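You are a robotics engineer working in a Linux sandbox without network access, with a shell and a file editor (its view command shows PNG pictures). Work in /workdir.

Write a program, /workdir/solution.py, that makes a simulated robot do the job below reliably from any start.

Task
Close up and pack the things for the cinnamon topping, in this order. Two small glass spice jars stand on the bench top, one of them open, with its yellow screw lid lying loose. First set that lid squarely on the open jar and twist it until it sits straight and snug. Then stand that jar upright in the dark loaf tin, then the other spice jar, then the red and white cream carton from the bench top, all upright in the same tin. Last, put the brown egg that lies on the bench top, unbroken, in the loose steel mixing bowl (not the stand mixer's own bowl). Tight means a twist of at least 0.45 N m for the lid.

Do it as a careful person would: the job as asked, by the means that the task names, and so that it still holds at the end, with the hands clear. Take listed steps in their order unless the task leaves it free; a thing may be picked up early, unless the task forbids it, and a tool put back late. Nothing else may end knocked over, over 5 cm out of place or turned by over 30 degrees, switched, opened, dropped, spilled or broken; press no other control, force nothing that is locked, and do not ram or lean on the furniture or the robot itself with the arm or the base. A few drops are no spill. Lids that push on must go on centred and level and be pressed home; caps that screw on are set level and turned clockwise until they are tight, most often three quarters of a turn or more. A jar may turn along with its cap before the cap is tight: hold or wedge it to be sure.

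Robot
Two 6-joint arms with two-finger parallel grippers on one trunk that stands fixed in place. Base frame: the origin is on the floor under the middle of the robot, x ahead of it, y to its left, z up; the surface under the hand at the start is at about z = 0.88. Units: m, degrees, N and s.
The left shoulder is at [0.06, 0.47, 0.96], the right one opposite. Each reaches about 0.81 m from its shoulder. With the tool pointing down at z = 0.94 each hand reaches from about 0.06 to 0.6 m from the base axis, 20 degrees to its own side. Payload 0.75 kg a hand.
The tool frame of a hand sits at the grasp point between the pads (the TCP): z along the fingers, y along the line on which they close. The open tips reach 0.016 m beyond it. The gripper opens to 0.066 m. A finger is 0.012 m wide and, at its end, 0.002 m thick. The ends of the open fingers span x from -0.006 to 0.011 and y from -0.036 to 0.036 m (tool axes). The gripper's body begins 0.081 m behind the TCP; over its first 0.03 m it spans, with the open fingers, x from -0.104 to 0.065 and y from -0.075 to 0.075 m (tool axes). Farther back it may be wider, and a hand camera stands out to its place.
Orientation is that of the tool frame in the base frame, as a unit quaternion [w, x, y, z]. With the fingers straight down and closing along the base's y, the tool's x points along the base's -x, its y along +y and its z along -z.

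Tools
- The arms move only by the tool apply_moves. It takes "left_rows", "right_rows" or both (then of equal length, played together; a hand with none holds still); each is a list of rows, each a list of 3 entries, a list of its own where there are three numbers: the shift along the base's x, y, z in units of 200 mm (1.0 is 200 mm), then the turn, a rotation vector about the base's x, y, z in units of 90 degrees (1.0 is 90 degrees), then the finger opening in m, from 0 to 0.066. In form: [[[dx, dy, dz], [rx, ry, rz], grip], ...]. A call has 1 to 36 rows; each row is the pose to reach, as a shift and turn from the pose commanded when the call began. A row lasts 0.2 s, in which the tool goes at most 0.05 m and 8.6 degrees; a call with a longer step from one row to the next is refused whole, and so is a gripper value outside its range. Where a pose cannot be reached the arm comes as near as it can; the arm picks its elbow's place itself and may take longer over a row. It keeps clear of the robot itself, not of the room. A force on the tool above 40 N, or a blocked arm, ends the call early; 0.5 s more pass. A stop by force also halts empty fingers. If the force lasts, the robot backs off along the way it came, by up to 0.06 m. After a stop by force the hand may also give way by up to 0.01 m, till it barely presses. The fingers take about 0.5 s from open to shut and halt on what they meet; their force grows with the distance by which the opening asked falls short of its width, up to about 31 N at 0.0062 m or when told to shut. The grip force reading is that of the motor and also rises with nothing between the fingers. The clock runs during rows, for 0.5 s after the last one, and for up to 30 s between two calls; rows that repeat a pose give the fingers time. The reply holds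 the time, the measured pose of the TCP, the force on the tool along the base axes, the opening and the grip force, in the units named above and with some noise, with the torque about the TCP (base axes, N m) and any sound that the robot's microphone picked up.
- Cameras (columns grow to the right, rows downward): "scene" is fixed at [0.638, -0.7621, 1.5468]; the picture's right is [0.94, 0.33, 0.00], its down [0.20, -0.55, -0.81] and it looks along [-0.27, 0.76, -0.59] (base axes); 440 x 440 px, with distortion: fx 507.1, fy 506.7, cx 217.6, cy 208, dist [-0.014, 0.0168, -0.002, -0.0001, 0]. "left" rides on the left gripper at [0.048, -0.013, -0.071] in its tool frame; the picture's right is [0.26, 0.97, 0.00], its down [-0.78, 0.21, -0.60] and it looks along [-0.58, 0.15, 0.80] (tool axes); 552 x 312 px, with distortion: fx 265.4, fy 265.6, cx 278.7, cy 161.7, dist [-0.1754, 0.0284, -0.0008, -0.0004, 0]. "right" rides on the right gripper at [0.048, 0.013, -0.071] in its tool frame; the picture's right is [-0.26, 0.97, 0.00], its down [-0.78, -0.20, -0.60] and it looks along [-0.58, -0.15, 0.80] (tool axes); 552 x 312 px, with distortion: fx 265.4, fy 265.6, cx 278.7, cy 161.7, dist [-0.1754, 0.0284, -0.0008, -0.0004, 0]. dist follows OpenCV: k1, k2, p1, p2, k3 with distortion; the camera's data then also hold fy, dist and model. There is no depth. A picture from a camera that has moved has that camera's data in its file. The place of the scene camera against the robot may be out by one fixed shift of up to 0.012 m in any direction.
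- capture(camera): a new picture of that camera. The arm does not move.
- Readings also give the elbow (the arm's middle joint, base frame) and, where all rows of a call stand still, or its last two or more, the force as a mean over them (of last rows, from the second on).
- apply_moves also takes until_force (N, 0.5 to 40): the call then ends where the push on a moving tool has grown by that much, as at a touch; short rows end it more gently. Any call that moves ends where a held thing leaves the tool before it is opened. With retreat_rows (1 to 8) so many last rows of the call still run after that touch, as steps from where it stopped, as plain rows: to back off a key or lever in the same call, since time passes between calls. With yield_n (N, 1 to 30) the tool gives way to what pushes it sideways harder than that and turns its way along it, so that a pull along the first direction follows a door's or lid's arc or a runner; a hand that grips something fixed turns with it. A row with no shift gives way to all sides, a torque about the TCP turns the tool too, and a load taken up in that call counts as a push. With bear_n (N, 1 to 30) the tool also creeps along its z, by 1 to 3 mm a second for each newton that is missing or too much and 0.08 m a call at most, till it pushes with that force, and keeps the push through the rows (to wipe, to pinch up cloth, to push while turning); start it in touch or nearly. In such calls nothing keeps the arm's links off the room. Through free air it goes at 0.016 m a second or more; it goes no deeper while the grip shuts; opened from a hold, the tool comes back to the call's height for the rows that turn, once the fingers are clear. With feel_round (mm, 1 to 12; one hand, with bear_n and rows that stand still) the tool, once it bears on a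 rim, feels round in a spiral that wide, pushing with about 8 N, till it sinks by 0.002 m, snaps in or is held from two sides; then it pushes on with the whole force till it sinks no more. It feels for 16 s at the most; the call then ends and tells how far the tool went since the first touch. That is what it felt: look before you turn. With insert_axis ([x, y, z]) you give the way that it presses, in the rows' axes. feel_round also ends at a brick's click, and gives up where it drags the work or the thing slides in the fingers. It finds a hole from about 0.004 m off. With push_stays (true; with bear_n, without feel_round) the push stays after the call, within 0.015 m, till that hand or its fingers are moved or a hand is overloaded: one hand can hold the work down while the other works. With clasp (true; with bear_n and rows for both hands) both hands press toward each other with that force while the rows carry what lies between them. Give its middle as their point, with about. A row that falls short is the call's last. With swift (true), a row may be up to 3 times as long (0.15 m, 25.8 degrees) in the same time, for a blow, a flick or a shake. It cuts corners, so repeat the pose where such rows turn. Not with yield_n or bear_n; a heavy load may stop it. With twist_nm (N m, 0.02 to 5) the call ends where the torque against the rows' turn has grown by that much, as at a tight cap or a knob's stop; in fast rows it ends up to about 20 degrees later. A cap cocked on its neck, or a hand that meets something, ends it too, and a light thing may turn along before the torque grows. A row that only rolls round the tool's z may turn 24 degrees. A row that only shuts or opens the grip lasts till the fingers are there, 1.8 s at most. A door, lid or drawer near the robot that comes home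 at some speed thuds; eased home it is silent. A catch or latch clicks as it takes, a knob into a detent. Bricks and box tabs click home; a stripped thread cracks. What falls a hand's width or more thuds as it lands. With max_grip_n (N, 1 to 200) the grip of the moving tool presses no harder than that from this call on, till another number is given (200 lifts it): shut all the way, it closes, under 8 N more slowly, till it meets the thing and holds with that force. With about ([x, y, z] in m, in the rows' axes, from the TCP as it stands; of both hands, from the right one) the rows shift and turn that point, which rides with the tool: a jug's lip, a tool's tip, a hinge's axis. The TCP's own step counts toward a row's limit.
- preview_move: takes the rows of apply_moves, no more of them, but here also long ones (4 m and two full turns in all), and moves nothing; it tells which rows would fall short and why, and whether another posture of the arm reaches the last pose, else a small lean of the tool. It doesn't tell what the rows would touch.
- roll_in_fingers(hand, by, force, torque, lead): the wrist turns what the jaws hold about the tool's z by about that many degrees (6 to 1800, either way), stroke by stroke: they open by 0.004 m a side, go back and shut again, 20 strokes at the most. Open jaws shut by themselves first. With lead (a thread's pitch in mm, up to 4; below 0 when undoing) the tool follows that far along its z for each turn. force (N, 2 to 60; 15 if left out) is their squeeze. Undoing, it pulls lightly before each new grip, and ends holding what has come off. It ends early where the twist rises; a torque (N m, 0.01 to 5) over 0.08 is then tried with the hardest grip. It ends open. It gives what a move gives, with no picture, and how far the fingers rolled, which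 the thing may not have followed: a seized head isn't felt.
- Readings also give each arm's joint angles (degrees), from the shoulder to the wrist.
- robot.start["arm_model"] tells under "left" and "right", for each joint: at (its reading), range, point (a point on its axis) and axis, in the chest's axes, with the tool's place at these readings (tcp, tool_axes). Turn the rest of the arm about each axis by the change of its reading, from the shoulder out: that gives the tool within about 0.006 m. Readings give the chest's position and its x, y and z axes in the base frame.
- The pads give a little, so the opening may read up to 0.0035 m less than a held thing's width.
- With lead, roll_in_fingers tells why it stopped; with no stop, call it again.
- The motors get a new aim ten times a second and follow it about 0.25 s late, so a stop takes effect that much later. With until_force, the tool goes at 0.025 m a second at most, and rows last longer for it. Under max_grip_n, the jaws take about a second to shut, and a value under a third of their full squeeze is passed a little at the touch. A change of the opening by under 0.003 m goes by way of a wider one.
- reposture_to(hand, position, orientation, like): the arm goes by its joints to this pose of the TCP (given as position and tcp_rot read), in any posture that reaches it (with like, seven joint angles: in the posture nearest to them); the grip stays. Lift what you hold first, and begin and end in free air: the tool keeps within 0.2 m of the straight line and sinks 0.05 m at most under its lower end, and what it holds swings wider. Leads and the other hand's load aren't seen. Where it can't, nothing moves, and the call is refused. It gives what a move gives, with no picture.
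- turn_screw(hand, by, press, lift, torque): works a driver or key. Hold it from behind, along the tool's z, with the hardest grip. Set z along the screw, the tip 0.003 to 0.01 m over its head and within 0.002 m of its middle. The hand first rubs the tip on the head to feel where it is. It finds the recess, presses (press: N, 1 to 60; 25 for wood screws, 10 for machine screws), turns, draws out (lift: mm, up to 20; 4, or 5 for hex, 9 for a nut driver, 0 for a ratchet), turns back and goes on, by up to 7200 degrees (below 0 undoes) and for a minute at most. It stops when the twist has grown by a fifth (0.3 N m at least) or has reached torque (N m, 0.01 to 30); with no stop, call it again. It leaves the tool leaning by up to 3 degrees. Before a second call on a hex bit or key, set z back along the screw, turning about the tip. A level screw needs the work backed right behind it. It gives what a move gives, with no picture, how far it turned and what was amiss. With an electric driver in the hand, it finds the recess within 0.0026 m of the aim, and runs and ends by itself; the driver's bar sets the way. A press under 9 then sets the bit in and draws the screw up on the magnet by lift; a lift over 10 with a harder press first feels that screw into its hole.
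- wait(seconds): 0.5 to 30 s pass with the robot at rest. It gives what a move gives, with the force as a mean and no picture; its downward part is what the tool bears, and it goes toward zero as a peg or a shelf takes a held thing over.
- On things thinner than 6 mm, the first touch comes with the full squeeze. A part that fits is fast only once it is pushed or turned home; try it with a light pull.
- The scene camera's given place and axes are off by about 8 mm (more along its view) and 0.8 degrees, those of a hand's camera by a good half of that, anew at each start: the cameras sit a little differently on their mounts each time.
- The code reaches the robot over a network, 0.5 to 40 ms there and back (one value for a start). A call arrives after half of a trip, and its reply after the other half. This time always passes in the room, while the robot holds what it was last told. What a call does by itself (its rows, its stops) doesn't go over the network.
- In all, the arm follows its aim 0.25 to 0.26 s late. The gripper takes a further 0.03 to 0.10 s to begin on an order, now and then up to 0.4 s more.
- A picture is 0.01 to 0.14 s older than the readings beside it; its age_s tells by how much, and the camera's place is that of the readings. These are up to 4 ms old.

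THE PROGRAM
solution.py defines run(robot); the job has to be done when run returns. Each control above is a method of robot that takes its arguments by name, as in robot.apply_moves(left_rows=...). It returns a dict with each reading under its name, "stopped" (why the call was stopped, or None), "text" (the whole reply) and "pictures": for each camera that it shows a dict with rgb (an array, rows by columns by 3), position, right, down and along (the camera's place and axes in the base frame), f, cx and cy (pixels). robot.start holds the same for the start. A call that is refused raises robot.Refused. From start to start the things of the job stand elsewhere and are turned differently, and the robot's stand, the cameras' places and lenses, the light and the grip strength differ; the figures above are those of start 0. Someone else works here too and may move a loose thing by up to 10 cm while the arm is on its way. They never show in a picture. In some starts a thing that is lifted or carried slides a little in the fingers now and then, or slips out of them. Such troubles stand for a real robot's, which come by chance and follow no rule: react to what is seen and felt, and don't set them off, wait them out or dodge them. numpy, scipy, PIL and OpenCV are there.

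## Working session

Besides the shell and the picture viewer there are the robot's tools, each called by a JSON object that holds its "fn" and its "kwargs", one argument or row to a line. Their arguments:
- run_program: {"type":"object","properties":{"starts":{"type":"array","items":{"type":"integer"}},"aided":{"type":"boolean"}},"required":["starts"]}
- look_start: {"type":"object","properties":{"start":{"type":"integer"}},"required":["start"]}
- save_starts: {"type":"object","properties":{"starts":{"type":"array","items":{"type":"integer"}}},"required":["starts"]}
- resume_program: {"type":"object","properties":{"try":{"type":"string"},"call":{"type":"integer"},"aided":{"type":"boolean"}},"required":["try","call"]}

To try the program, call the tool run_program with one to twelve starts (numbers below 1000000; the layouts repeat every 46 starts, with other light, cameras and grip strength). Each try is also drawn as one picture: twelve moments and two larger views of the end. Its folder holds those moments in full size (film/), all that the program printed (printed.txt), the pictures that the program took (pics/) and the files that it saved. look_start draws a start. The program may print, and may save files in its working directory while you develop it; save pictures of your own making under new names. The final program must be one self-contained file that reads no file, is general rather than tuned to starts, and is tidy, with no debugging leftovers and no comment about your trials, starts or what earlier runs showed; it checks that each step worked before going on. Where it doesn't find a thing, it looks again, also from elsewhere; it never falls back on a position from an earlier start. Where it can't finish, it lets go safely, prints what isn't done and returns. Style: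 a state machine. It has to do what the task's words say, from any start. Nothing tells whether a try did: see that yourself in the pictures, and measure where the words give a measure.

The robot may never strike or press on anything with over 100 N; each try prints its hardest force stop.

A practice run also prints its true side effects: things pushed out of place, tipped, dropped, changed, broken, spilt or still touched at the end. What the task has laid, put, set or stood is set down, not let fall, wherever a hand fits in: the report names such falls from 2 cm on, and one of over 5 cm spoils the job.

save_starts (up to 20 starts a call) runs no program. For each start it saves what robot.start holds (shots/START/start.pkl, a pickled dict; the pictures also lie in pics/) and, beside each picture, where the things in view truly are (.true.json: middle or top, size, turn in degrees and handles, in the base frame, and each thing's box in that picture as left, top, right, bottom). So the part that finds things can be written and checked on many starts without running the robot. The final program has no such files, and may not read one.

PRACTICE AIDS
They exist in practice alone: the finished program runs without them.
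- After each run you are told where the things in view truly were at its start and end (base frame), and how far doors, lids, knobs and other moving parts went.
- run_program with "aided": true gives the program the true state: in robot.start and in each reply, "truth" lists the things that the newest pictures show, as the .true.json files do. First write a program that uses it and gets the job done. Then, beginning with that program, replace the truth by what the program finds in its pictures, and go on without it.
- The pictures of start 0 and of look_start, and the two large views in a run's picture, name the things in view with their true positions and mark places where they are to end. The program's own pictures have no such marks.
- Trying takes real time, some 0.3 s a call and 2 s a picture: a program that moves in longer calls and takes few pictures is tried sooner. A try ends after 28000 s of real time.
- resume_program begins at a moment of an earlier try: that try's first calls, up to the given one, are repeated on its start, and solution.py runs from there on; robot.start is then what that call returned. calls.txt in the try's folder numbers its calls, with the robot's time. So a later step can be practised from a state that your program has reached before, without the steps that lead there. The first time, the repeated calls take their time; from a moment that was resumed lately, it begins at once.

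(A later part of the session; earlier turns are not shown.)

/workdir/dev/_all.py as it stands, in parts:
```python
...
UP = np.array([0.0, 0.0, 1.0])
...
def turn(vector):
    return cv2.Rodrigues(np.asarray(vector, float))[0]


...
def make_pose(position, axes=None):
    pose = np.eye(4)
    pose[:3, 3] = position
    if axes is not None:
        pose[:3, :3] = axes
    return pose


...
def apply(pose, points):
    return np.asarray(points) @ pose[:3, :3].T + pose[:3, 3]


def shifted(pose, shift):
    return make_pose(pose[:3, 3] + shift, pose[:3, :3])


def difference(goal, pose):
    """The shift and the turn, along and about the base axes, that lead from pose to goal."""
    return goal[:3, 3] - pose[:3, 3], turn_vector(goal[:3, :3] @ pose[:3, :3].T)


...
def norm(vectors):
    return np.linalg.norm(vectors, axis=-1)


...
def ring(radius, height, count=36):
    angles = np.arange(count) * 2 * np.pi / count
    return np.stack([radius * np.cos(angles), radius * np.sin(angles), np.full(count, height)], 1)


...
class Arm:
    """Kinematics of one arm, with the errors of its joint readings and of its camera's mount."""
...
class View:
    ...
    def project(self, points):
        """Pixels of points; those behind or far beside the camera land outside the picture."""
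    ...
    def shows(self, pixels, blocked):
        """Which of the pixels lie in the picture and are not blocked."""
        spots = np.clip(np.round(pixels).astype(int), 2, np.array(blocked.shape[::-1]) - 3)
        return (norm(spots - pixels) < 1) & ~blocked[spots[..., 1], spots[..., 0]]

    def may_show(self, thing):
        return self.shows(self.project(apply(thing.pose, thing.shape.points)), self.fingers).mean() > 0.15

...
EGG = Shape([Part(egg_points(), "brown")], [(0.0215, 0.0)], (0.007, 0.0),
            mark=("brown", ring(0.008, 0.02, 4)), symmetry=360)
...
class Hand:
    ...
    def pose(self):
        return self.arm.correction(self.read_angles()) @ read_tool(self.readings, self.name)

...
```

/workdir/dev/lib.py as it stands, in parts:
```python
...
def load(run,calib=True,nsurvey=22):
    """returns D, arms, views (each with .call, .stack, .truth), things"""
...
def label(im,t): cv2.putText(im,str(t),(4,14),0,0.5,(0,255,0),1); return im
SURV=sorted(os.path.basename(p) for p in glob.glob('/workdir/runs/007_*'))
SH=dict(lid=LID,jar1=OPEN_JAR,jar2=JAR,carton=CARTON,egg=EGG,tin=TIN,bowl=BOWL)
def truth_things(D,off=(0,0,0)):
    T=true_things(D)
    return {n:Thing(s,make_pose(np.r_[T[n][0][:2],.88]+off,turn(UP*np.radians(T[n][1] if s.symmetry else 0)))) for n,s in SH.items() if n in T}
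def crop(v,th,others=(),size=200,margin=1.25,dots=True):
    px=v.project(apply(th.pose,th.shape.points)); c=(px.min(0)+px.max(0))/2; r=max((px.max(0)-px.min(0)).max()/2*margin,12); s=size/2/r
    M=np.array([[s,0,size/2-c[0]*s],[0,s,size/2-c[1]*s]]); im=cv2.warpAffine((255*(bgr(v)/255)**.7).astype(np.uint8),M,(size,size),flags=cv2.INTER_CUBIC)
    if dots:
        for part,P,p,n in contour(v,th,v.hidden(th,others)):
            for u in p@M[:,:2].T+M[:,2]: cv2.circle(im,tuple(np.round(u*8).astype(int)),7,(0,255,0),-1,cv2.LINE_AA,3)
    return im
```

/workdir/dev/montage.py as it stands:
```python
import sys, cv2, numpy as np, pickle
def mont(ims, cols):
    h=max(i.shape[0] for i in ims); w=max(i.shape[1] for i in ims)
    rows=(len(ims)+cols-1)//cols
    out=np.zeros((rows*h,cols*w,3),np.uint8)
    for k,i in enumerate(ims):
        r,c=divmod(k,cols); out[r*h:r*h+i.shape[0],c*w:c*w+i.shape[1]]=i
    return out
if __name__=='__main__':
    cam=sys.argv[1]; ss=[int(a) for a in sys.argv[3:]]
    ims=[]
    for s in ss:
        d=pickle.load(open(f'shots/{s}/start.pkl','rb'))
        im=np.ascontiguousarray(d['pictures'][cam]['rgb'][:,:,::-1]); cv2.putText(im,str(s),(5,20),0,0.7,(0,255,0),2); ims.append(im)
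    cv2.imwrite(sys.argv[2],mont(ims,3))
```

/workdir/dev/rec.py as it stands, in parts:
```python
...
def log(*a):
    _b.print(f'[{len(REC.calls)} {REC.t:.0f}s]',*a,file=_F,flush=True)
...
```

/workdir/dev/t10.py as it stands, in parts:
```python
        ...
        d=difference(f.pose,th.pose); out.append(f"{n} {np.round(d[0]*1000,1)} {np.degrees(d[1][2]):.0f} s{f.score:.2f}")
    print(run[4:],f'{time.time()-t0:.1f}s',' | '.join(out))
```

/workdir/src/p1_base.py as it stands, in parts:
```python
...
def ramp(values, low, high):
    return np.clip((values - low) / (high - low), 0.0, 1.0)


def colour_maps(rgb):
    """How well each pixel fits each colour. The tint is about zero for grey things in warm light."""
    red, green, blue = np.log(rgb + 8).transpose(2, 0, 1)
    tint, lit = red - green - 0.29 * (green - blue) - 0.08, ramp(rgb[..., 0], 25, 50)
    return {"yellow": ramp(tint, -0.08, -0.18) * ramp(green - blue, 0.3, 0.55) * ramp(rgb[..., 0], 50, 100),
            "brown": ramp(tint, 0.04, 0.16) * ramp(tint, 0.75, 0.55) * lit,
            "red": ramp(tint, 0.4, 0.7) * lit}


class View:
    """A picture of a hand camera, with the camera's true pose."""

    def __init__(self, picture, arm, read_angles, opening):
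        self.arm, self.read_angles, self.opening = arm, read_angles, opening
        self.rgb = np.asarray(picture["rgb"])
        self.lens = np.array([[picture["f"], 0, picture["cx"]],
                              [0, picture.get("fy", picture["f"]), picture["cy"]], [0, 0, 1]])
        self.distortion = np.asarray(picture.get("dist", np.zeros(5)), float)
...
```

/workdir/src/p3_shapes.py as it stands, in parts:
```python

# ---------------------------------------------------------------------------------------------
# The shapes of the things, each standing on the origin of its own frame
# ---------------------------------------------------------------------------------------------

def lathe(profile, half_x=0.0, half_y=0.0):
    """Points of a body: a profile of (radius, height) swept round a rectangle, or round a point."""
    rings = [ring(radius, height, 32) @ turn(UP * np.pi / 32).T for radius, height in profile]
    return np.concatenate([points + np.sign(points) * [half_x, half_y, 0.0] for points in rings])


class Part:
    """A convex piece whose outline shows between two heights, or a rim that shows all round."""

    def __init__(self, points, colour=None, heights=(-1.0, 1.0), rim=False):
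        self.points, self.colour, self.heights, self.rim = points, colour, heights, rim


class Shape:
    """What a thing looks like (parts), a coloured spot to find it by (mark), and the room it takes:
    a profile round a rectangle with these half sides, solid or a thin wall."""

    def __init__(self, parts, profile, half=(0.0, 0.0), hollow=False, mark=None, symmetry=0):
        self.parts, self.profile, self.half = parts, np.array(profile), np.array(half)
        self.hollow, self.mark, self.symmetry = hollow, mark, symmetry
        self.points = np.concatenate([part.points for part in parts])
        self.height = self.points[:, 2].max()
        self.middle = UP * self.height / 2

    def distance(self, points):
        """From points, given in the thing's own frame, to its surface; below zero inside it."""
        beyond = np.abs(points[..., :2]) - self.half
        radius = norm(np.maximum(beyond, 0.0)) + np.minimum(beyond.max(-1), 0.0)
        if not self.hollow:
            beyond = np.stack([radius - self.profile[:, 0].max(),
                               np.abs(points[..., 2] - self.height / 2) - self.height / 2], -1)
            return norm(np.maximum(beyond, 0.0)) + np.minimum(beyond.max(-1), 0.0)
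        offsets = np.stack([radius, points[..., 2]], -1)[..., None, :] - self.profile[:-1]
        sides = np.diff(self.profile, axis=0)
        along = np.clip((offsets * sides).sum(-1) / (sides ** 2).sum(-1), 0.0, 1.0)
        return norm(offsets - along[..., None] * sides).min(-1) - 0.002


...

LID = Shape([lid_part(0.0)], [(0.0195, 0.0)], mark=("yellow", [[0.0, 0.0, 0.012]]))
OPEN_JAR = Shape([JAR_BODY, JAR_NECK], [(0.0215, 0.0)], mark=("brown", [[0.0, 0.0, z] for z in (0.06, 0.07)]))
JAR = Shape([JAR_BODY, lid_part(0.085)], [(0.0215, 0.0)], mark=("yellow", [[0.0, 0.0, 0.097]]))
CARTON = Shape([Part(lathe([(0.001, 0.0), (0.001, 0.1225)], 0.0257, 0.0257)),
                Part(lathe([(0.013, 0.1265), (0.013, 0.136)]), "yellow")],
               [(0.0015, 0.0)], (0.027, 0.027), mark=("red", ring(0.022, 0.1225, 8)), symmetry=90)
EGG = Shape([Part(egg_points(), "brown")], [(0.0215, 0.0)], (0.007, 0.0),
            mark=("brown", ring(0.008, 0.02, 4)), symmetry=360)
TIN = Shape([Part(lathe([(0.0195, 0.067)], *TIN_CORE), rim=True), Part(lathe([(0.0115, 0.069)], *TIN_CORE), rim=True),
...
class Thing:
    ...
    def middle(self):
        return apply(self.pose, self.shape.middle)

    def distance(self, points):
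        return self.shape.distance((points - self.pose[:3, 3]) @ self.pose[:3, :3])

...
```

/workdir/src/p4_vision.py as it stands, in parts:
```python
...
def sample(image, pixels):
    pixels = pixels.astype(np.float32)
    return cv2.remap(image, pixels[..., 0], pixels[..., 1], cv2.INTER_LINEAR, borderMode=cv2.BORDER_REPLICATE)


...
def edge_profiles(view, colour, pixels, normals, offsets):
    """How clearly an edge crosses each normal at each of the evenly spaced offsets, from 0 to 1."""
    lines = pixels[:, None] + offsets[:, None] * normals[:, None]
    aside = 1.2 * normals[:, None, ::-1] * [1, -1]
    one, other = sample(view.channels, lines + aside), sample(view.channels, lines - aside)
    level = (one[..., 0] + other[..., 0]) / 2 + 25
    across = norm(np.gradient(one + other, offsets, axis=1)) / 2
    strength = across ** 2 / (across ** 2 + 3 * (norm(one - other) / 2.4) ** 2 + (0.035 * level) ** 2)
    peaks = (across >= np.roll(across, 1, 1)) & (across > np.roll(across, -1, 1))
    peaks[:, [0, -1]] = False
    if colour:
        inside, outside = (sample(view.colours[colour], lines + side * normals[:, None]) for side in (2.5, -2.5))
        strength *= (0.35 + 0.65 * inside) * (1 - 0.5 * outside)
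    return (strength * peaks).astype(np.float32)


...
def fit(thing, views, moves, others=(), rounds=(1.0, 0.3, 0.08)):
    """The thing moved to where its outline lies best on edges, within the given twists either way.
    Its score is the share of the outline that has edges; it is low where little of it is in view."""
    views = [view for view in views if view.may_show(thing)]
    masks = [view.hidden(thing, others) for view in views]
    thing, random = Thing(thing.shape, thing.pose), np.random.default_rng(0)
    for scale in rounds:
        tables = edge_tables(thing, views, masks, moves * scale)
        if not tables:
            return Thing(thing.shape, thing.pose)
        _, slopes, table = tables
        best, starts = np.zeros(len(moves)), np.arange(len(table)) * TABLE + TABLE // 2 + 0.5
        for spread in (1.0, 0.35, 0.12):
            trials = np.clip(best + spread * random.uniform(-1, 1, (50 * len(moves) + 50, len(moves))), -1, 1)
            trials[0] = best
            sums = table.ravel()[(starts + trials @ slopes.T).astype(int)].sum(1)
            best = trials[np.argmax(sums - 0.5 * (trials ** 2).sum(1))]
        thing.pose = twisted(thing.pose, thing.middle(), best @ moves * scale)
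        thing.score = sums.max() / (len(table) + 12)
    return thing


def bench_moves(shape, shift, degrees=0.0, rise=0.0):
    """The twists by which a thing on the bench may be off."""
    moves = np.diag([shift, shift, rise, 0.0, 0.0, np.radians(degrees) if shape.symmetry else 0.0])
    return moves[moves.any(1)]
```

View /workdir/dev/m1.png

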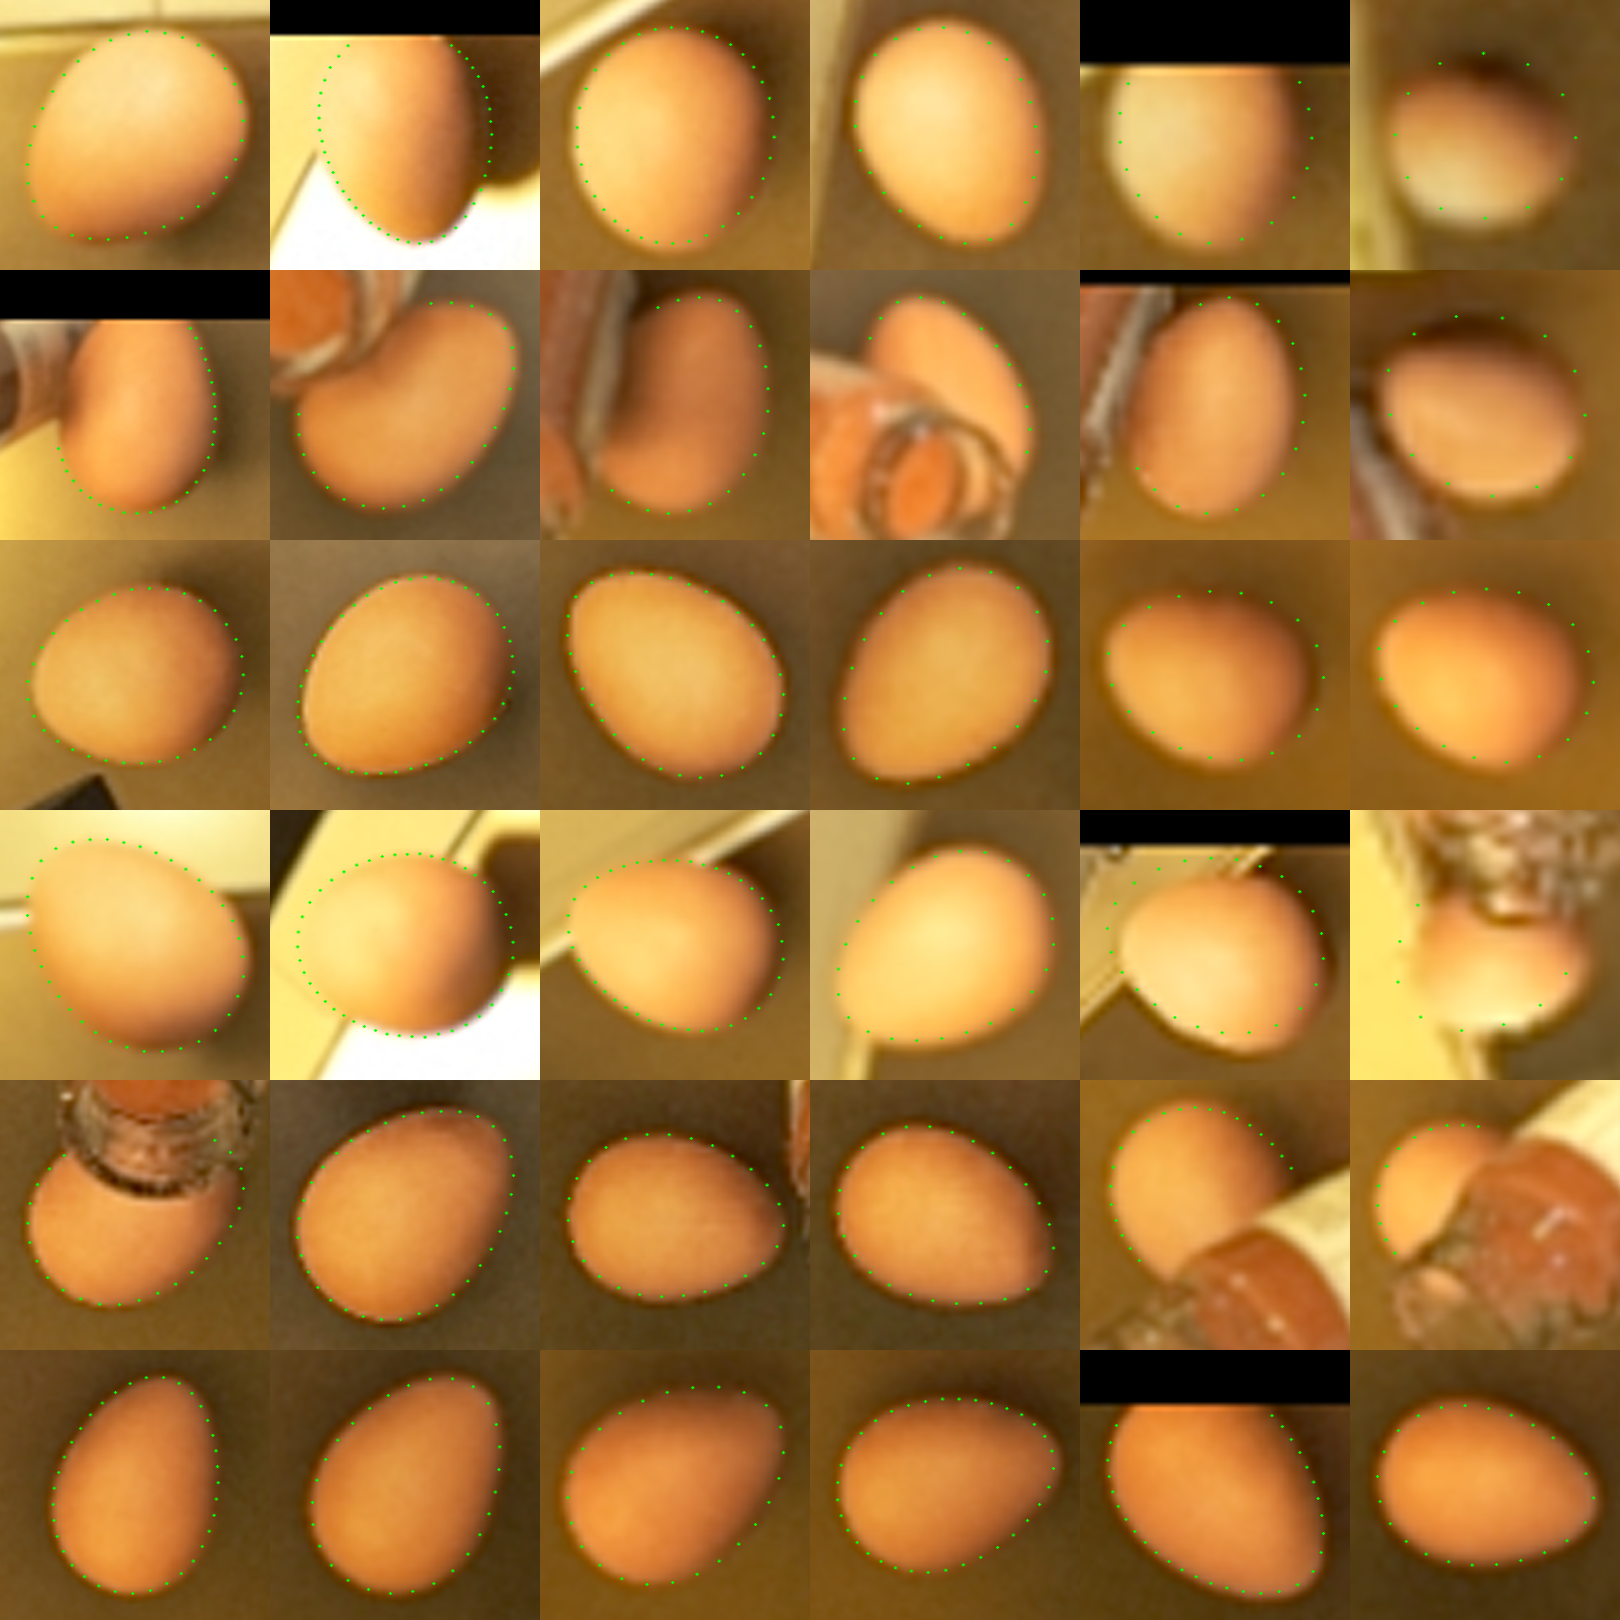

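```bash
cd /workdir/dev; python3 - <<'E'
p='/workdir/src/p3_shapes.py'; s=open(p).read()
s=s.replace('''    """What a thing looks like (parts), a coloured spot to find it by (mark), and the room it takes:
    a profile round a rectangle with these half sides, solid or a thin wall."""''','''    """What a thing looks like (parts), a spot to find it by (mark: colour, height, radius), and the room
    it takes: a profile round a rectangle with these half sides, solid or a thin wall."""''')
s=s.replace('mark=("yellow", [[0.0, 0.0, 0.012]])','mark=("yellow", 0.012, 0.018)')
s=s.replace('mark=("brown", [[0.0, 0.0, z] for z in (0.06, 0.07)])','mark=("brown", 0.063, 0.018)')
s=s.replace('mark=("yellow", [[0.0, 0.0, 0.097]])','mark=("yellow", 0.097, 0.018)')
s=s.replace('mark=("red", ring(0.022, 0.1225, 8))','mark=("red", 0.12, 0.03)')
s=s.replace('''(0.007, 0.0),
            mark=("brown", ring(0.008, 0.02, 4))''','''(0.007, 0.0), mark=("brown", 0.02, 0.02)''')
open(p,'w').write(s)
p='/workdir/src/p4_vision.py'; s=open(p).read()
s=s.replace('''    views = [view for view in views if view.may_show(thing)]
''','''    views = sorted((view for view in views if view.may_show(thing)),
                   key=lambda view: norm(view.position - thing.middle()))[:8]
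''')
s+='''

# ---------------------------------------------------------------------------------------------
# Finding things: the pictures are laid over each other as plans of the bench
# ---------------------------------------------------------------------------------------------

class Plan:
    """A grid over a part of the bench, with rows along x and columns along y."""

    CELL = 0.003

    def __init__(self, views, bench, centre=(0.52, 0.0), half=(0.36, 0.62)):
        self.views, self.bench = views, bench
        spans = [np.arange(middle - reach, middle + reach, self.CELL) for middle, reach in zip(centre, half)]
        self.cells = np.stack(np.meshgrid(*spans, [bench], indexing="ij"), -1)[:, :, 0].astype(np.float32)

    def mean(self, height, measure):
        """The mean over the views of a measure, taken from the view and the pixels of the cells."""
        total, count = 0.0, 0.5
        for view in self.views:
            pixels = view.project(self.cells + height * UP)
            weight = view.shows(pixels, view.fingers) / (1 + (norm(self.cells - view.position) / 0.5) ** 4)
            total, count = total + weight * measure(view, pixels), count + weight
        return total / count

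    def spots(self, colour, height, radius):
        """How much more of the colour lies within the radius than round it."""
        def contrast(view, pixels):
            share = sample(view.colours[colour], pixels)
            inner, outer = (cv2.GaussianBlur(share, (0, 0), size * radius / self.CELL) for size in (0.5, 1.3))
            return inner - outer
        return self.mean(height, contrast)

    def edges(self, height):
        """Edges as complex numbers with twice the angle of their normals."""
        def edge(view, pixels):
            level = np.log(sample(view.channels[..., 0], pixels) + 25)
            slope = cv2.Sobel(level, cv2.CV_32F, 0, 1) + 1j * cv2.Sobel(level, cv2.CV_32F, 1, 0)
            return slope ** 2 / (np.abs(slope) ** 2 + 0.5)
        return self.mean(height, edge)

    def rim_match(self, edges, rim):
        """How well the edges run along a closed line of points, laid about each cell."""
        ends = np.roll(rim, 1, 0)
        half = int(norm(rim[:, :2]).max() / self.CELL) + 3
        pattern = np.zeros((2 * half + 1, 2 * half + 1, 2), np.float32)
        for one, other in zip(rim[:, :2], ends[:, :2]):
            angle = 2 * np.arctan2(*(other - one)[::-1]) + np.pi
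            line = [tuple(np.round(point[::-1] / self.CELL + half).astype(int).tolist()) for point in (one, other)]
            cv2.line(pattern, *line, (np.cos(angle), np.sin(angle)), 2)
        pattern /= norm(pattern).sum()
        return sum(cv2.filter2D(part.astype(np.float32), -1, pattern[..., k], borderType=cv2.BORDER_CONSTANT)
                   for k, part in enumerate((edges.real, edges.imag)))

    def peaks(self, votes, count):
        highest = np.argwhere((votes > 0.02) & (votes >= cv2.dilate(votes, np.ones((11, 11)))))
        return sorted(map(tuple, highest), key=lambda cell: -votes[cell])[:count]

    def guesses(self, shape, rest, count):
        """Likely poses of a shape that rests in the given way, in groups that differ only by their turn."""
        if shape.hollow:
            rim = (shape.parts[0].points + shape.parts[1].points) / 2
            edges, turns = self.edges(rim[0, 2]), [turn(UP * np.radians(yaw)) for yaw in range(0, shape.symmetry + 1, 4)]
            votes = np.array([self.rim_match(edges, rim @ axes.T) for axes in turns])
            return [[make_pose(self.cells[cell], turns[votes[:, cell[0], cell[1]].argmax()])]
                    for cell in self.peaks(votes.max(0), count)]
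        colour, height, radius = shape.mark
        mark = apply(rest, height * UP)
        period = shape.symmetry if abs(rest[2, 2]) > 0.9 else 360
        turns = [turn(UP * np.radians(yaw)) for yaw in range(0, max(period, 1), 30)]
        return [[make_pose(self.cells[cell] - axes @ (mark * [1, 1, 0]), axes) @ rest for axes in turns]
                for cell in self.peaks(self.spots(colour, mark[2], radius), count)]

    def find(self, shape, others, rest=np.eye(4), rise=0.0, count=4):
        """The best fit of the shape that stands clear of the other things, or None."""
        fits, moves = [], bench_moves(0.012, 6.0 if shape.hollow else 18.0, rise)
        for group in self.guesses(shape, rest, count):
            rough = max((fit(Thing(shape, pose), self.views, moves, others, (1.0,)) for pose in group),
                        key=lambda thing: thing.score)
            thing = fit(rough, self.views, moves, others, (0.6, 0.25, 0.08))
            if not any(other.distance(thing.middle()) < 0.008 for other in others if not other.shape.hollow):
                fits.append(thing)
        self.debug = fits
        return max(fits, key=lambda thing: thing.score, default=None)

    def front_edge(self):
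        """The x of the bench's front edge: the first long line across the plan."""
        lines = np.clip(self.edges(-0.002).real, 0.0, None).mean(1)
        self.debug = lines
        return self.cells[np.argmax(lines[self.cells[:, 0, 0] < 0.45]), 0, 0]
'''
s=s.replace('''def bench_moves(shape, shift, degrees=0.0, rise=0.0):''','''def bench_moves(shift, degrees=0.0, rise=0.0):''').replace("np.radians(degrees) if shape.symmetry else 0.0])","np.radians(degrees)])")
open(p,'w').write(s)
E
cat > t15.py <<'E'
from lib import *
for run in (sys.argv[1:] or SURV):
    D,arms,V=load(run); V=V[:22]; T=truth_things(D); t0=time.time(); P=Plan(V,.88); F={}; print(run)
    for n in ('tin','bowl','carton','jar2','lid','jar1','egg'):
        t1=time.time(); f=P.find(SH[n],list(F.values()),rise=.008); F[n]=f; d=difference(f.pose,T[n].pose)
        print('  ',n,(d[0]*1000).round(0),round(np.degrees(d[1][2])),[(round(float(c.score),2),int(norm(c.pose[:2,3]-T[n].pose[:2,3])*1000)) for c in P.debug],f'{time.time()-t1:.1f}')
    print('  edge',P.front_edge(),T['lid'].pose[0,3],[(round(float(P.cells[i,0,0]),3),round(P.debug[i],2)) for i in np.argsort(-P.debug)[:7]],f'{time.time()-t0:.1f}s')
E
python3 t15.py | sed 's/np.float64//g'
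```

```text
007_start0
   tin [-4. -3.  2.] 0 [(0.68, 4), (0.38, 83), (0.33, 125), (0.43, 78)] 1.4
   bowl [-5. -4.  2.] 4 [(0.68, 6), (0.42, 767), (0.29, 25), (0.37, 371)] 0.7
   carton [-3. -3.  2.] 89 [(0.77, 4), (0.32, 8), (0.22, 838), (0.18, 814)] 0.9
   jar2 [-4. -2.  2.] -15 [(0.72, 4), (0.25, 883), (0.28, 580), (0.13, 614)] 0.7
   lid [-5. -1.  1.] 4 [(0.61, 5), (0.3, 645), (0.17, 477), (0.19, 417)] 0.5
   jar1 [-5. -2.  1.] -20 [(0.67, 5), (0.23, 186), (0.25, 445)] 0.7
   egg [-7. -2. -5.] 76 [(0.25, 12), (0.31, 7)] 1.3
  edge 0.259 0.31 [(0.259, (0.39)), (0.253, (0.39)), (0.256, (0.38)), (0.25, (0.32)), (0.262, (0.27)), (0.196, (0.26)), (0.193, (0.25))] 6.7s
007_start1
   tin [-2.  1.  4.] 180 [(0.66, 2), (0.32, 122), (0.28, 143), (0.22, 183)] 1.3
   bowl [-2.  0.  6.] -5 [(0.64, 2), (0.38, 751), (0.34, 233), (0.25, 434)] 0.8
   carton [-2. -0.  3.] -180 [(0.75, 1), (0.16, 731), (0.13, 712), (0.14, 699)] 1.0
   jar2 [-2.  1.  3.] 14 [(0.7, 2), (0.28, 776), (0.2, 646), (0.22, 443)] 0.7
   lid [-2.  2.  3.] -16 [(0.62, 3), (0.18, 479), (0.32, 675), (0.09, 366)] 0.6
   jar1 [-3.  2.  1.] 13 [(0.6, 3), (0.3, 33), (0.25, 491)] 0.7
   egg [ 418. -325.   -6.] 36 [(0.26, 4), (0.37, 415), (0.44, 529)] 1.3
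  edge 0.262 0.31 [(0.262, (0.44)), (0.256, (0.42)), (0.259, (0.38)), (0.253, (0.31)), (0.265, (0.31)), (0.187, (0.27)), (0.19, (0.26))] 6.9s
007_start10
   tin [10. -6.  5.] -1 [(0.65, 11), (0.47, 15), (0.33, 117), (0.29, 181)] 1.4
   bowl [ 7. -6.  3.] -6 [(0.69, 9), (0.36, 396), (0.42, 785), (0.29, 453)] 0.7
   carton [13. -5.  4.] 88 [(0.62, 13), (0.41, 12), (0.23, 897), (0.16, 843)] 0.8
   jar2 [10. -6.  5.] -4 [(0.63, 11), (0.2, 883), (0.13, 396), (0.11, 172)] 0.6
   lid [ 8. -4.  4.] 8 [(0.77, 9), (0.16, 364), (0.05, 434), (0.22, 479)] 0.5
   jar1 [ 7. -4.  4.] -16 [(0.69, 8), (0.28, 85), (0.33, 565)] 0.6
   egg [ 7. -4.  4.] 90 [(0.66, 8), (0.37, 334), (0.29, 320), (0.13, 588)] 1.1
  edge 0.373 0.41 [(0.373, (0.5)), (0.37, (0.47)), (0.376, (0.41)), (0.367, (0.41)), (0.364, (0.37)), (0.181, (0.25)), (0.178, (0.24))] 6.1s
007_start12
   tin [0. 5. 3.] -179 [(0.68, 5), (0.27, 121), (0.26, 130), (0.41, 554)] 1.2
   bowl [4. 9. 3.] -6 [(0.61, 10), (0.42, 745), (0.35, 457), (0.24, 417)] 0.7
   carton [-7.  3.  5.] -95 [(0.5, 7), (0.15, 752), (0.18, 769), (0.16, 750)] 0.7
   jar2 [-4.  3.  3.] -15 [(0.77, 5), (0.13, 341), (0.21, 779), (0.24, 865)] 0.6
   lid [1. 4. 2.] 6 [(0.73, 4), (0.17, 488), (0.1, 462), (0.1, 373)] 0.5
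   jar1 [ 4.  5. -0.] -5 [(0.58, 6), (0.31, 239), (0.3, 344)] 0.6
   egg [6. 6. 0.] -89 [(0.64, 8), (0.55, 7), (0.36, 173), (0.41, 284)] 1.2
  edge 0.31 0.36 [(0.31, (0.48)), (0.313, (0.45)), (0.307, (0.35)), (0.316, (0.33)), (0.304, (0.28)), (0.301, (0.22)), (0.181, (0.2))] 5.9s
007_start17
   tin [ 0. -2.  2.] 179 [(0.65, 2), (0.34, 85), (0.43, 83), (0.4, 562)] 1.3
   bowl [-1. -3.  1.] 1 [(0.65, 3), (0.35, 409), (0.41, 769), (0.19, 390)] 0.8
   carton [ 2. -2.  1.] 179 [(0.8, 3), (0.21, 821), (0.15, 753), (0.19, 888)] 0.9
   jar2 [ 0. -2.  1.] 3 [(0.85, 1), (0.19, 656), (0.12, 159), (0.28, 725)] 0.7
   lid [-2. -1.  1.] -8 [(0.79, 2), (0.12, 382), (0.2, 458), (0.2, 351)] 0.5
   jar1 [-2. -1.  0.] -7 [(0.65, 2), (0.2, 103), (0.3, 294)] 0.6
   egg [-2. -3. -1.] -85 [(0.65, 3), (0.36, 235)] 1.2
  edge 0.361 0.41 [(0.361, (0.49)), (0.358, (0.46)), (0.364, (0.46)), (0.355, (0.41)), (0.367, (0.32)), (0.352, (0.31)), (0.187, (0.26))] 6.4s
007_start2
   tin [-1.  4.  1.] -179 [(0.77, 4), (0.31, 122), (0.4, 80), (0.29, 151)] 1.3
   bowl [4. 6. 0.] 2 [(0.7, 7), (0.35, 364), (0.38, 803), (0.24, 442)] 0.7
   carton [-4.  4.  0.] 180 [(0.76, 5), (0.21, 748), (0.15, 720), (0.33, 881)] 0.7
   jar2 [-5.  3.  1.] -13 [(0.7, 5), (0.22, 940), (0.21, 873), (0.19, 745)] 0.6
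   lid [-0.  3.  1.] 1 [(0.71, 3), (0.24, 665), (0.25, 799), (0.2, 421)] 0.5
   jar1 [2. 4. 0.] 3 [(0.73, 4), (0.38, 417), (0.29, 501)] 0.7
   egg [6. 9. 0.] -78 [(0.38, 10), (0.33, 267), (0.38, 392), (0.24, 265)] 1.5
  edge 0.259 0.31 [(0.259, (0.43)), (0.262, (0.39)), (0.265, (0.32)), (0.256, (0.3)), (0.253, (0.26)), (0.178, (0.24)), (0.175, (0.22))] 6.5s
007_start27
   tin [-2.  2.  1.] -180 [(0.67, 2), (0.42, 58), (0.36, 90), (0.37, 562)] 1.4
   bowl [-1.  2.  0.] 2 [(0.66, 2), (0.35, 478), (0.19, 370), (0.37, 659)] 0.8
   carton [-3.  1. -0.] 89 [(0.78, 3), (0.22, 752), (0.18, 728), (0.19, 673)] 0.9
   jar2 [-2.  2.  0.] -15 [(0.87, 3), (0.21, 677), (0.24, 718), (0.13, 150)] 0.8
   lid [-2.  2. -0.] 4 [(0.83, 2), (0.2, 455), (0.22, 349), (0.08, 300)] 0.6
   jar1 [-3.  2.  2.] -14 [(0.75, 3), (0.28, 214), (0.32, 328)] 0.7
   egg [2. 8. 1.] 164 [(0.38, 8), (0.03, 250), (0.38, 227), (0.26, 208)] 1.2
  edge 0.361 0.41 [(0.361, (0.59)), (0.358, (0.59)), (0.352, (0.44)), (0.355, (0.4)), (0.364, (0.37)), (0.187, (0.28)), (0.184, (0.25))] 6.8s
007_start6
   tin [-1.  3.  0.] -180 [(0.68, 3), (0.37, 120), (0.39, 85), (0.31, 81)] 1.3
   bowl [-5.  6.  3.] -1 [(0.63, 7), (0.37, 781), (0.35, 385), (0.33, 266)] 0.8
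   carton [-3.  3. -0.] 91 [(0.7, 4), (0.3, 10), (0.13, 755), (0.23, 987)] 0.8
   jar2 [-2.  4. -0.] 15 [(0.6, 4), (0.25, 655), (0.31, 882), (0.19, 776)] 0.6
   lid [-6.  4. -0.] -16 [(0.53, 7), (0.28, 665), (0.21, 416), (0.16, 478)] 0.5
   jar1 [-6.  4.  0.] -15 [(0.56, 7), (0.23, 538), (0.25, 461)] 0.6
   egg [ 498. -140.   -3.] 93 [(0.28, 13), (0.42, 517), (0.33, 368)] 1.2
  edge 0.256 0.31 [(0.256, (0.37)), (0.184, (0.36)), (0.259, (0.36)), (0.253, (0.32)), (0.25, (0.32)), (0.181, (0.31)), (0.262, (0.29))] 6.3s
```

```bash
cd /workdir/dev; python3 - <<'E'
p='/workdir/src/p4_vision.py'; s=open(p).read()
a=s.index("        fits, moves = [], bench_moves(0.012"); b=s.index("            if not any(other.distance")
s=s[:a]+'''        fits = []
        for group in self.guesses(shape, rest, count):
            degrees = 18.0 if len(group) > 1 else 6.0 if shape.symmetry else 0.0
            rough = fit(Thing(shape, group[0]), self.views, bench_moves(0.016), others, (1.0,))
            starts = [Thing(shape, shifted(pose, rough.pose[:3, 3] - group[0][:3, 3])) for pose in group]
            thing = max((fit(start, self.views, bench_moves(0.01, degrees), others, (1.0, 0.4)) for start in starts),
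                        key=lambda thing: thing.score)
            thing = fit(thing, self.views, bench_moves(0.006, degrees / 2, rise), others)
'''+s[b:]
s=s.replace("(1 - 0.5 * outside)","(1 - 0.8 * outside)")
s=s.replace('''        self.debug = lines
        return self.cells[np.argmax(lines[self.cells[:, 0, 0] < 0.45]), 0, 0]''','''        places = self.cells[:, 0, 0]
        return places[np.argmax(lines * (places > 0.21) * (places < 0.45))] - 0.01''')
open(p,'w').write(s)
s=open('t15.py').read()
s=s.replace(",[(round(float(P.cells[i,0,0]),3),round(P.debug[i],2)) for i in np.argsort(-P.debug)[:7]]","").replace("        print('  ',n","        if n=='egg' or norm(d[0])>.015 or f.score<.55 or sorted([0]+[c.score for c in P.debug if norm(c.pose[:2,3]-f.pose[:2,3])>.03])[-1]>f.score-.2: print('  ',n")
open('t15.py','w').write(s)
E
python3 t15.py | sed 's/np.float64//g'
```

```text
007_start0
   egg [-6. -1. -1.] -88 [(0.14, 42), (0.41, 6)] 1.6
  edge 0.249 0.31 7.5s
007_start1
   egg [-2.  2.  3.] 118 [(0.54, 3), (0.34, 415), (0.37, 521)] 1.6
  edge 0.252 0.31 7.9s
007_start10
   egg [ 7. -4.  4.] 89 [(0.64, 8), (0.35, 335), (0.17, 300), (0.11, 585)] 1.8
  edge 0.363 0.41 7.9s
007_start12
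   jar1 [ 4.  5. -0.] 0 [(0.61, 6), (0.42, 251), (0.3, 353)] 0.7
   egg [5. 7. 2.] -92 [(0.63, 9), (0.63, 8), (0.33, 174), (0.37, 278)] 1.8
  edge 0.3 0.36 7.7s
007_start17
   egg [-2. -3. -1.] -85 [(0.6, 3), (0.35, 230)] 1.6
  edge 0.351 0.41 7.6s
007_start2
   egg [4. 4. 0.] 98 [(0.48, 5), (0.3, 265), (0.36, 384), (0.22, 266)] 1.7
  edge 0.249 0.31 7.5s
007_start27
   egg [-2.  1.  1.] -115 [(0.62, 2), (0.34, 226), (0.23, 201)] 1.6
  edge 0.351 0.41 7.6s
007_start6
   egg [-5.  3. -0.] -86 [(0.39, 6), (0.39, 516), (0.31, 366)] 1.8
  edge 0.246 0.31 8.3s
```

```bash
cd /workdir/dev; cat > t16.py <<'E'
from lib import *
ims=[]
for run in ('007_start6','007_start0','007_start1'):
    D,arms,V=load(run); T=truth_things(D); P=Plan(V,.88); P.find(EGG,[t for n,t in T.items() if n!='egg'],rise=.008)
    for f in sorted(P.debug,key=lambda t:-t.score)[:2]:
        vs=sorted([v for v in V if v.may_show(f)],key=lambda v:norm(v.position-f.middle()))[:4]
        for v in vs:
            ims.append(label(crop(v,f,(),200),f'{f.score:.2f} {f.pose[:2,3]}')); rgb=v.rgb; v.rgb=(np.dstack([v.colours['red'],v.colours['brown'],v.colours['yellow']])*255).astype(np.uint8); ims.append(crop(v,f,(),200,dots=False)); v.rgb=rgb
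            u=np.round(v.project(f.middle())).astype(int).clip(0,[551,311]); print(rgb[u[1],u[0]],end=' ')
        print()
cv2.imwrite('m1.png',mont(ims,8))
E
python3 t16.py
```

```text
[251 190  86] [255 188  80] [203 103  43] [255 198  87] 
[87 32  0] [79 27  0] [93 34  0] [98 41  4] 
[249 174  75] [243 145  58] [234 135  50] [255 171  71] 
[90 56 21] [66 36 12] [65 36  7] [83 54 22] 
[253 160  69] [225 141  62] [200  86  20] [174  83  34] 
[111  43   5] [101  36   1] [94 33  1] [109  45   4] 
```

View /workdir/dev/m1.png

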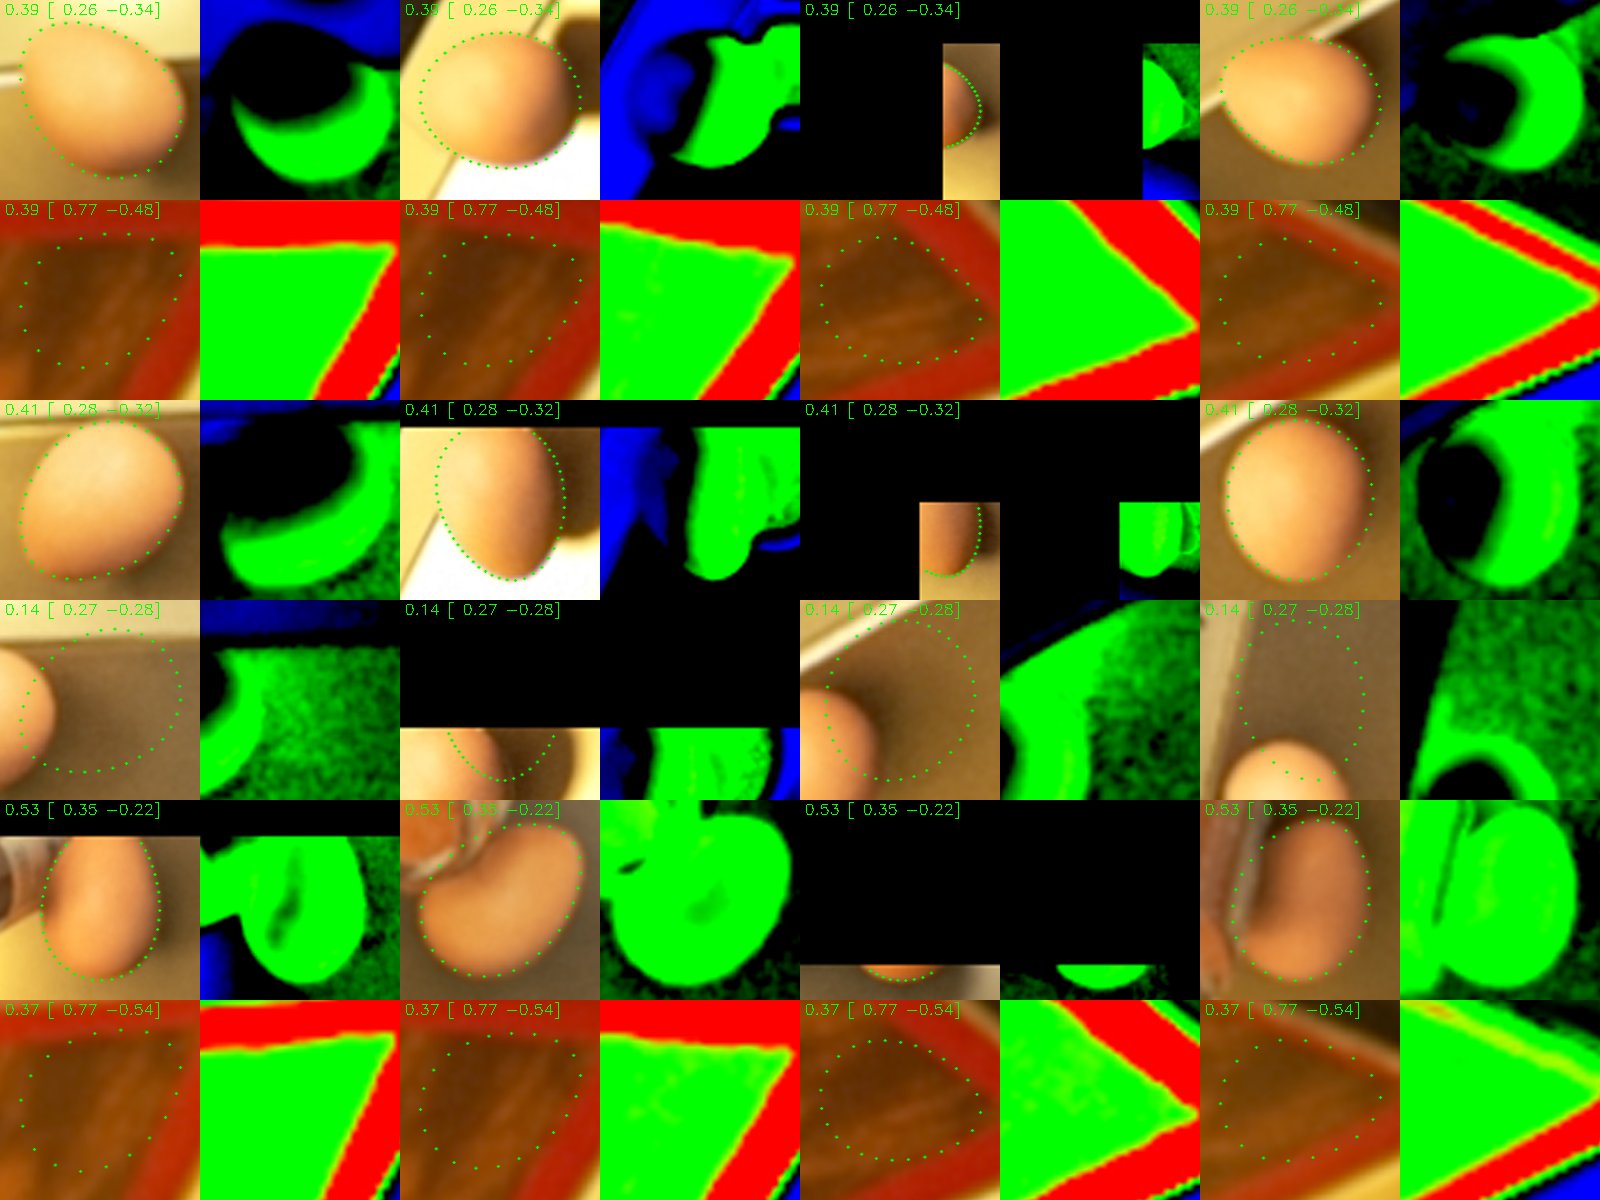

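```bash
cd /workdir/dev; python3 - <<'E'
p='/workdir/src/p1_base.py'; s=open(p).read()
a=s.index("def colour_maps"); b=s.index("class View")
s=s[:a]+'''def colour_maps(rgb):
    """How well each pixel fits each colour. The tint is about zero for grey things in warm light."""
    red, green, blue = np.log(rgb + 8).transpose(2, 0, 1)
    tint, light = red - green - 0.29 * (green - blue) - 0.08, rgb[..., 0]
    clipped = 0.22 * ramp(light, 225, 252) * ramp(rgb[..., 1], 220, 195)
    return {"yellow": ramp(tint, -0.08, -0.18) * ramp(green - blue, 0.3, 0.55) * ramp(light, 50, 100),
            "brown": ramp(tint + clipped, 0.04, 0.16) * ramp(tint, 0.75, 0.55) * ramp(light, 80, 140),
            "red": ramp(tint, 0.4, 0.7) * ramp(light, 25, 50)}


'''+s[b:]
open(p,'w').write(s)
E
python3 t15.py | sed 's/np.float64//g'
```

```text
007_start0
   egg [-6. -1. -0.] -87 [(0.62, 6), (0.28, 438)] 1.4
  edge 0.249 0.31 6.5s
007_start1
   egg [-3.  2.  3.] 118 [(0.74, 3), (0.25, 454), (0.28, 556)] 1.4
  edge 0.252 0.31 6.6s
007_start10
   egg [ 7. -3.  4.] 92 [(0.78, 7), (0.21, 372), (0.17, 306), (0.27, 396)] 1.6
  edge 0.363 0.41 6.6s
007_start12
   egg [5. 7. 3.] -92 [(0.72, 8), (0.2, 202), (0.27, 280), (0.2, 265)] 1.7
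  edge 0.3 0.36 7.6s
007_start17
   egg [-2. -3. -1.] -85 [(0.82, 3), (0.18, 324)] 1.4
  edge 0.351 0.41 7.1s
007_start2
   egg [ 4.  4. -0.] 100 [(0.67, 5), (0.3, 307), (0.27, 409), (0.21, 352)] 1.6
  edge 0.249 0.31 7.2s
007_start27
   egg [-2.  0.  1.] -115 [(0.76, 2), (0.19, 207)] 1.5
  edge 0.351 0.41 7.0s
007_start6
   egg [-6.  3.  0.] -85 [(0.6, 6), (0.28, 421), (0.3, 530)] 1.5
  edge 0.246 0.31 7.0s
```

```bash
cd /workdir/dev; cat > lays.py <<'E'
from lib import *
import json
def layout(k):
    T={}
    for c in ('scene','left','right'):
        j=json.load(open(f'/workdir/shots/{k}/pics/000_{c}.true.json')); j=j if isinstance(j,list) else j.get('things',j)
        for t in j: T[(t['name'],tuple(t.get('centre',t.get('top'))))]=t
    return list(T.values())
START=pickle.load(open('/workdir/shots/0/start.pkl','rb'))
if __name__=='__main__':
    a=Arm('right',START); print(np.degrees(a.limits).T,a.points,a.tool,norm(a.points[2]-a.points[1]),norm(a.points[4]-a.points[2]),norm(a.tool[:3,3]-a.points[4]))
    import collections; C=collections.defaultdict(list)
    for k in range(34):
        L=layout(k); lid=[t for t in L if t['name']=='lid' and t['centre'][2]<.9]
        if not lid: print(k,'no lid'); continue
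        e=lid[0]['centre'][0]-.06
        for t in L:
            if 'centre' in t and t['centre'][2]>.87: C[t['name']].append([t['centre'][0]-e,t['centre'][1],t['centre'][2]]+t.get('size',[0,0,0]))
    for n,v in C.items(): v=np.array(v); print(n,len(v),v[:,:3].min(0),v[:,:3].max(0),v[:,3:].max(0))
E
python3 lays.py
```

```text
[[-172. -101.    5. -172. -102. -172.]
 [ 172.   67.  175.  172.  123.  172.]] [[ 0.06 -0.47  0.91]
 [ 0.06 -0.47  0.96]
 [ 0.12 -0.47  1.26]
 [ 0.12 -0.47  1.46]
 [ 0.12 -0.47  1.56]
 [ 0.12 -0.47  1.66]] [[ 1.   -0.   -0.    0.12]
 [ 0.    1.   -0.   -0.47]
 [ 0.    0.    1.    1.76]
 [ 0.    0.    0.    1.  ]] 0.3058360835480338 0.29998609961804135 0.19980985762219358
spice jar 68 [ 0.02 -0.31  0.93] [0.25 0.37 0.93] [0.04 0.04 0.1 ]
single cream carton 34 [0.04 0.18 0.95] [0.22 0.44 0.95] [0.06 0.06 0.13]
egg 34 [ 0.02 -0.43  0.9 ] [ 0.29 -0.12  0.9 ] [0.04 0.04 0.06]
lid 100 [ 0.02 -0.17  0.89] [0.22 0.44 1.01] [0.04 0.04 0.02]
loaf tin 34 [ 0.12 -0.03  0.92] [0.19 0.14 0.92] [0.25 0.13 0.07]
stand mixer beater 7 [0.45 0.49 1.01] [0.45 0.49 1.01] [0. 0. 0.]
mixer bowl 7 [0.45 0.47 1.  ] [0.45 0.47 1.  ] [0.24 0.2  0.15]
microwave power dial 7 [0.4  0.74 1.07] [0.4  0.74 1.07] [0. 0. 0.]
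baking tray 1 [ 0.13 -0.65  0.89] [ 0.13 -0.65  0.89] [0.45 0.33 0.03]
stiff baking liner 1 [ 0.13 -0.65  0.88] [ 0.13 -0.65  0.88] [0.42 0.29 0.  ]
raw bun 8 [0.37 0.08 0.9 ] [0.37 0.36 0.91] [0. 0. 0.]
raw dough twist 1 [ 0.15 -0.78  0.89] [ 0.15 -0.78  0.89] [0. 0. 0.]
small baking tray 1 [0.4  0.27 0.89] [0.4  0.27 0.89] [0.33 0.24 0.03]
steel mixing bowl 7 [ 0.29 -0.27  0.93] [ 0.41 -0.14  0.93] [0.19 0.19 0.1 ]
```

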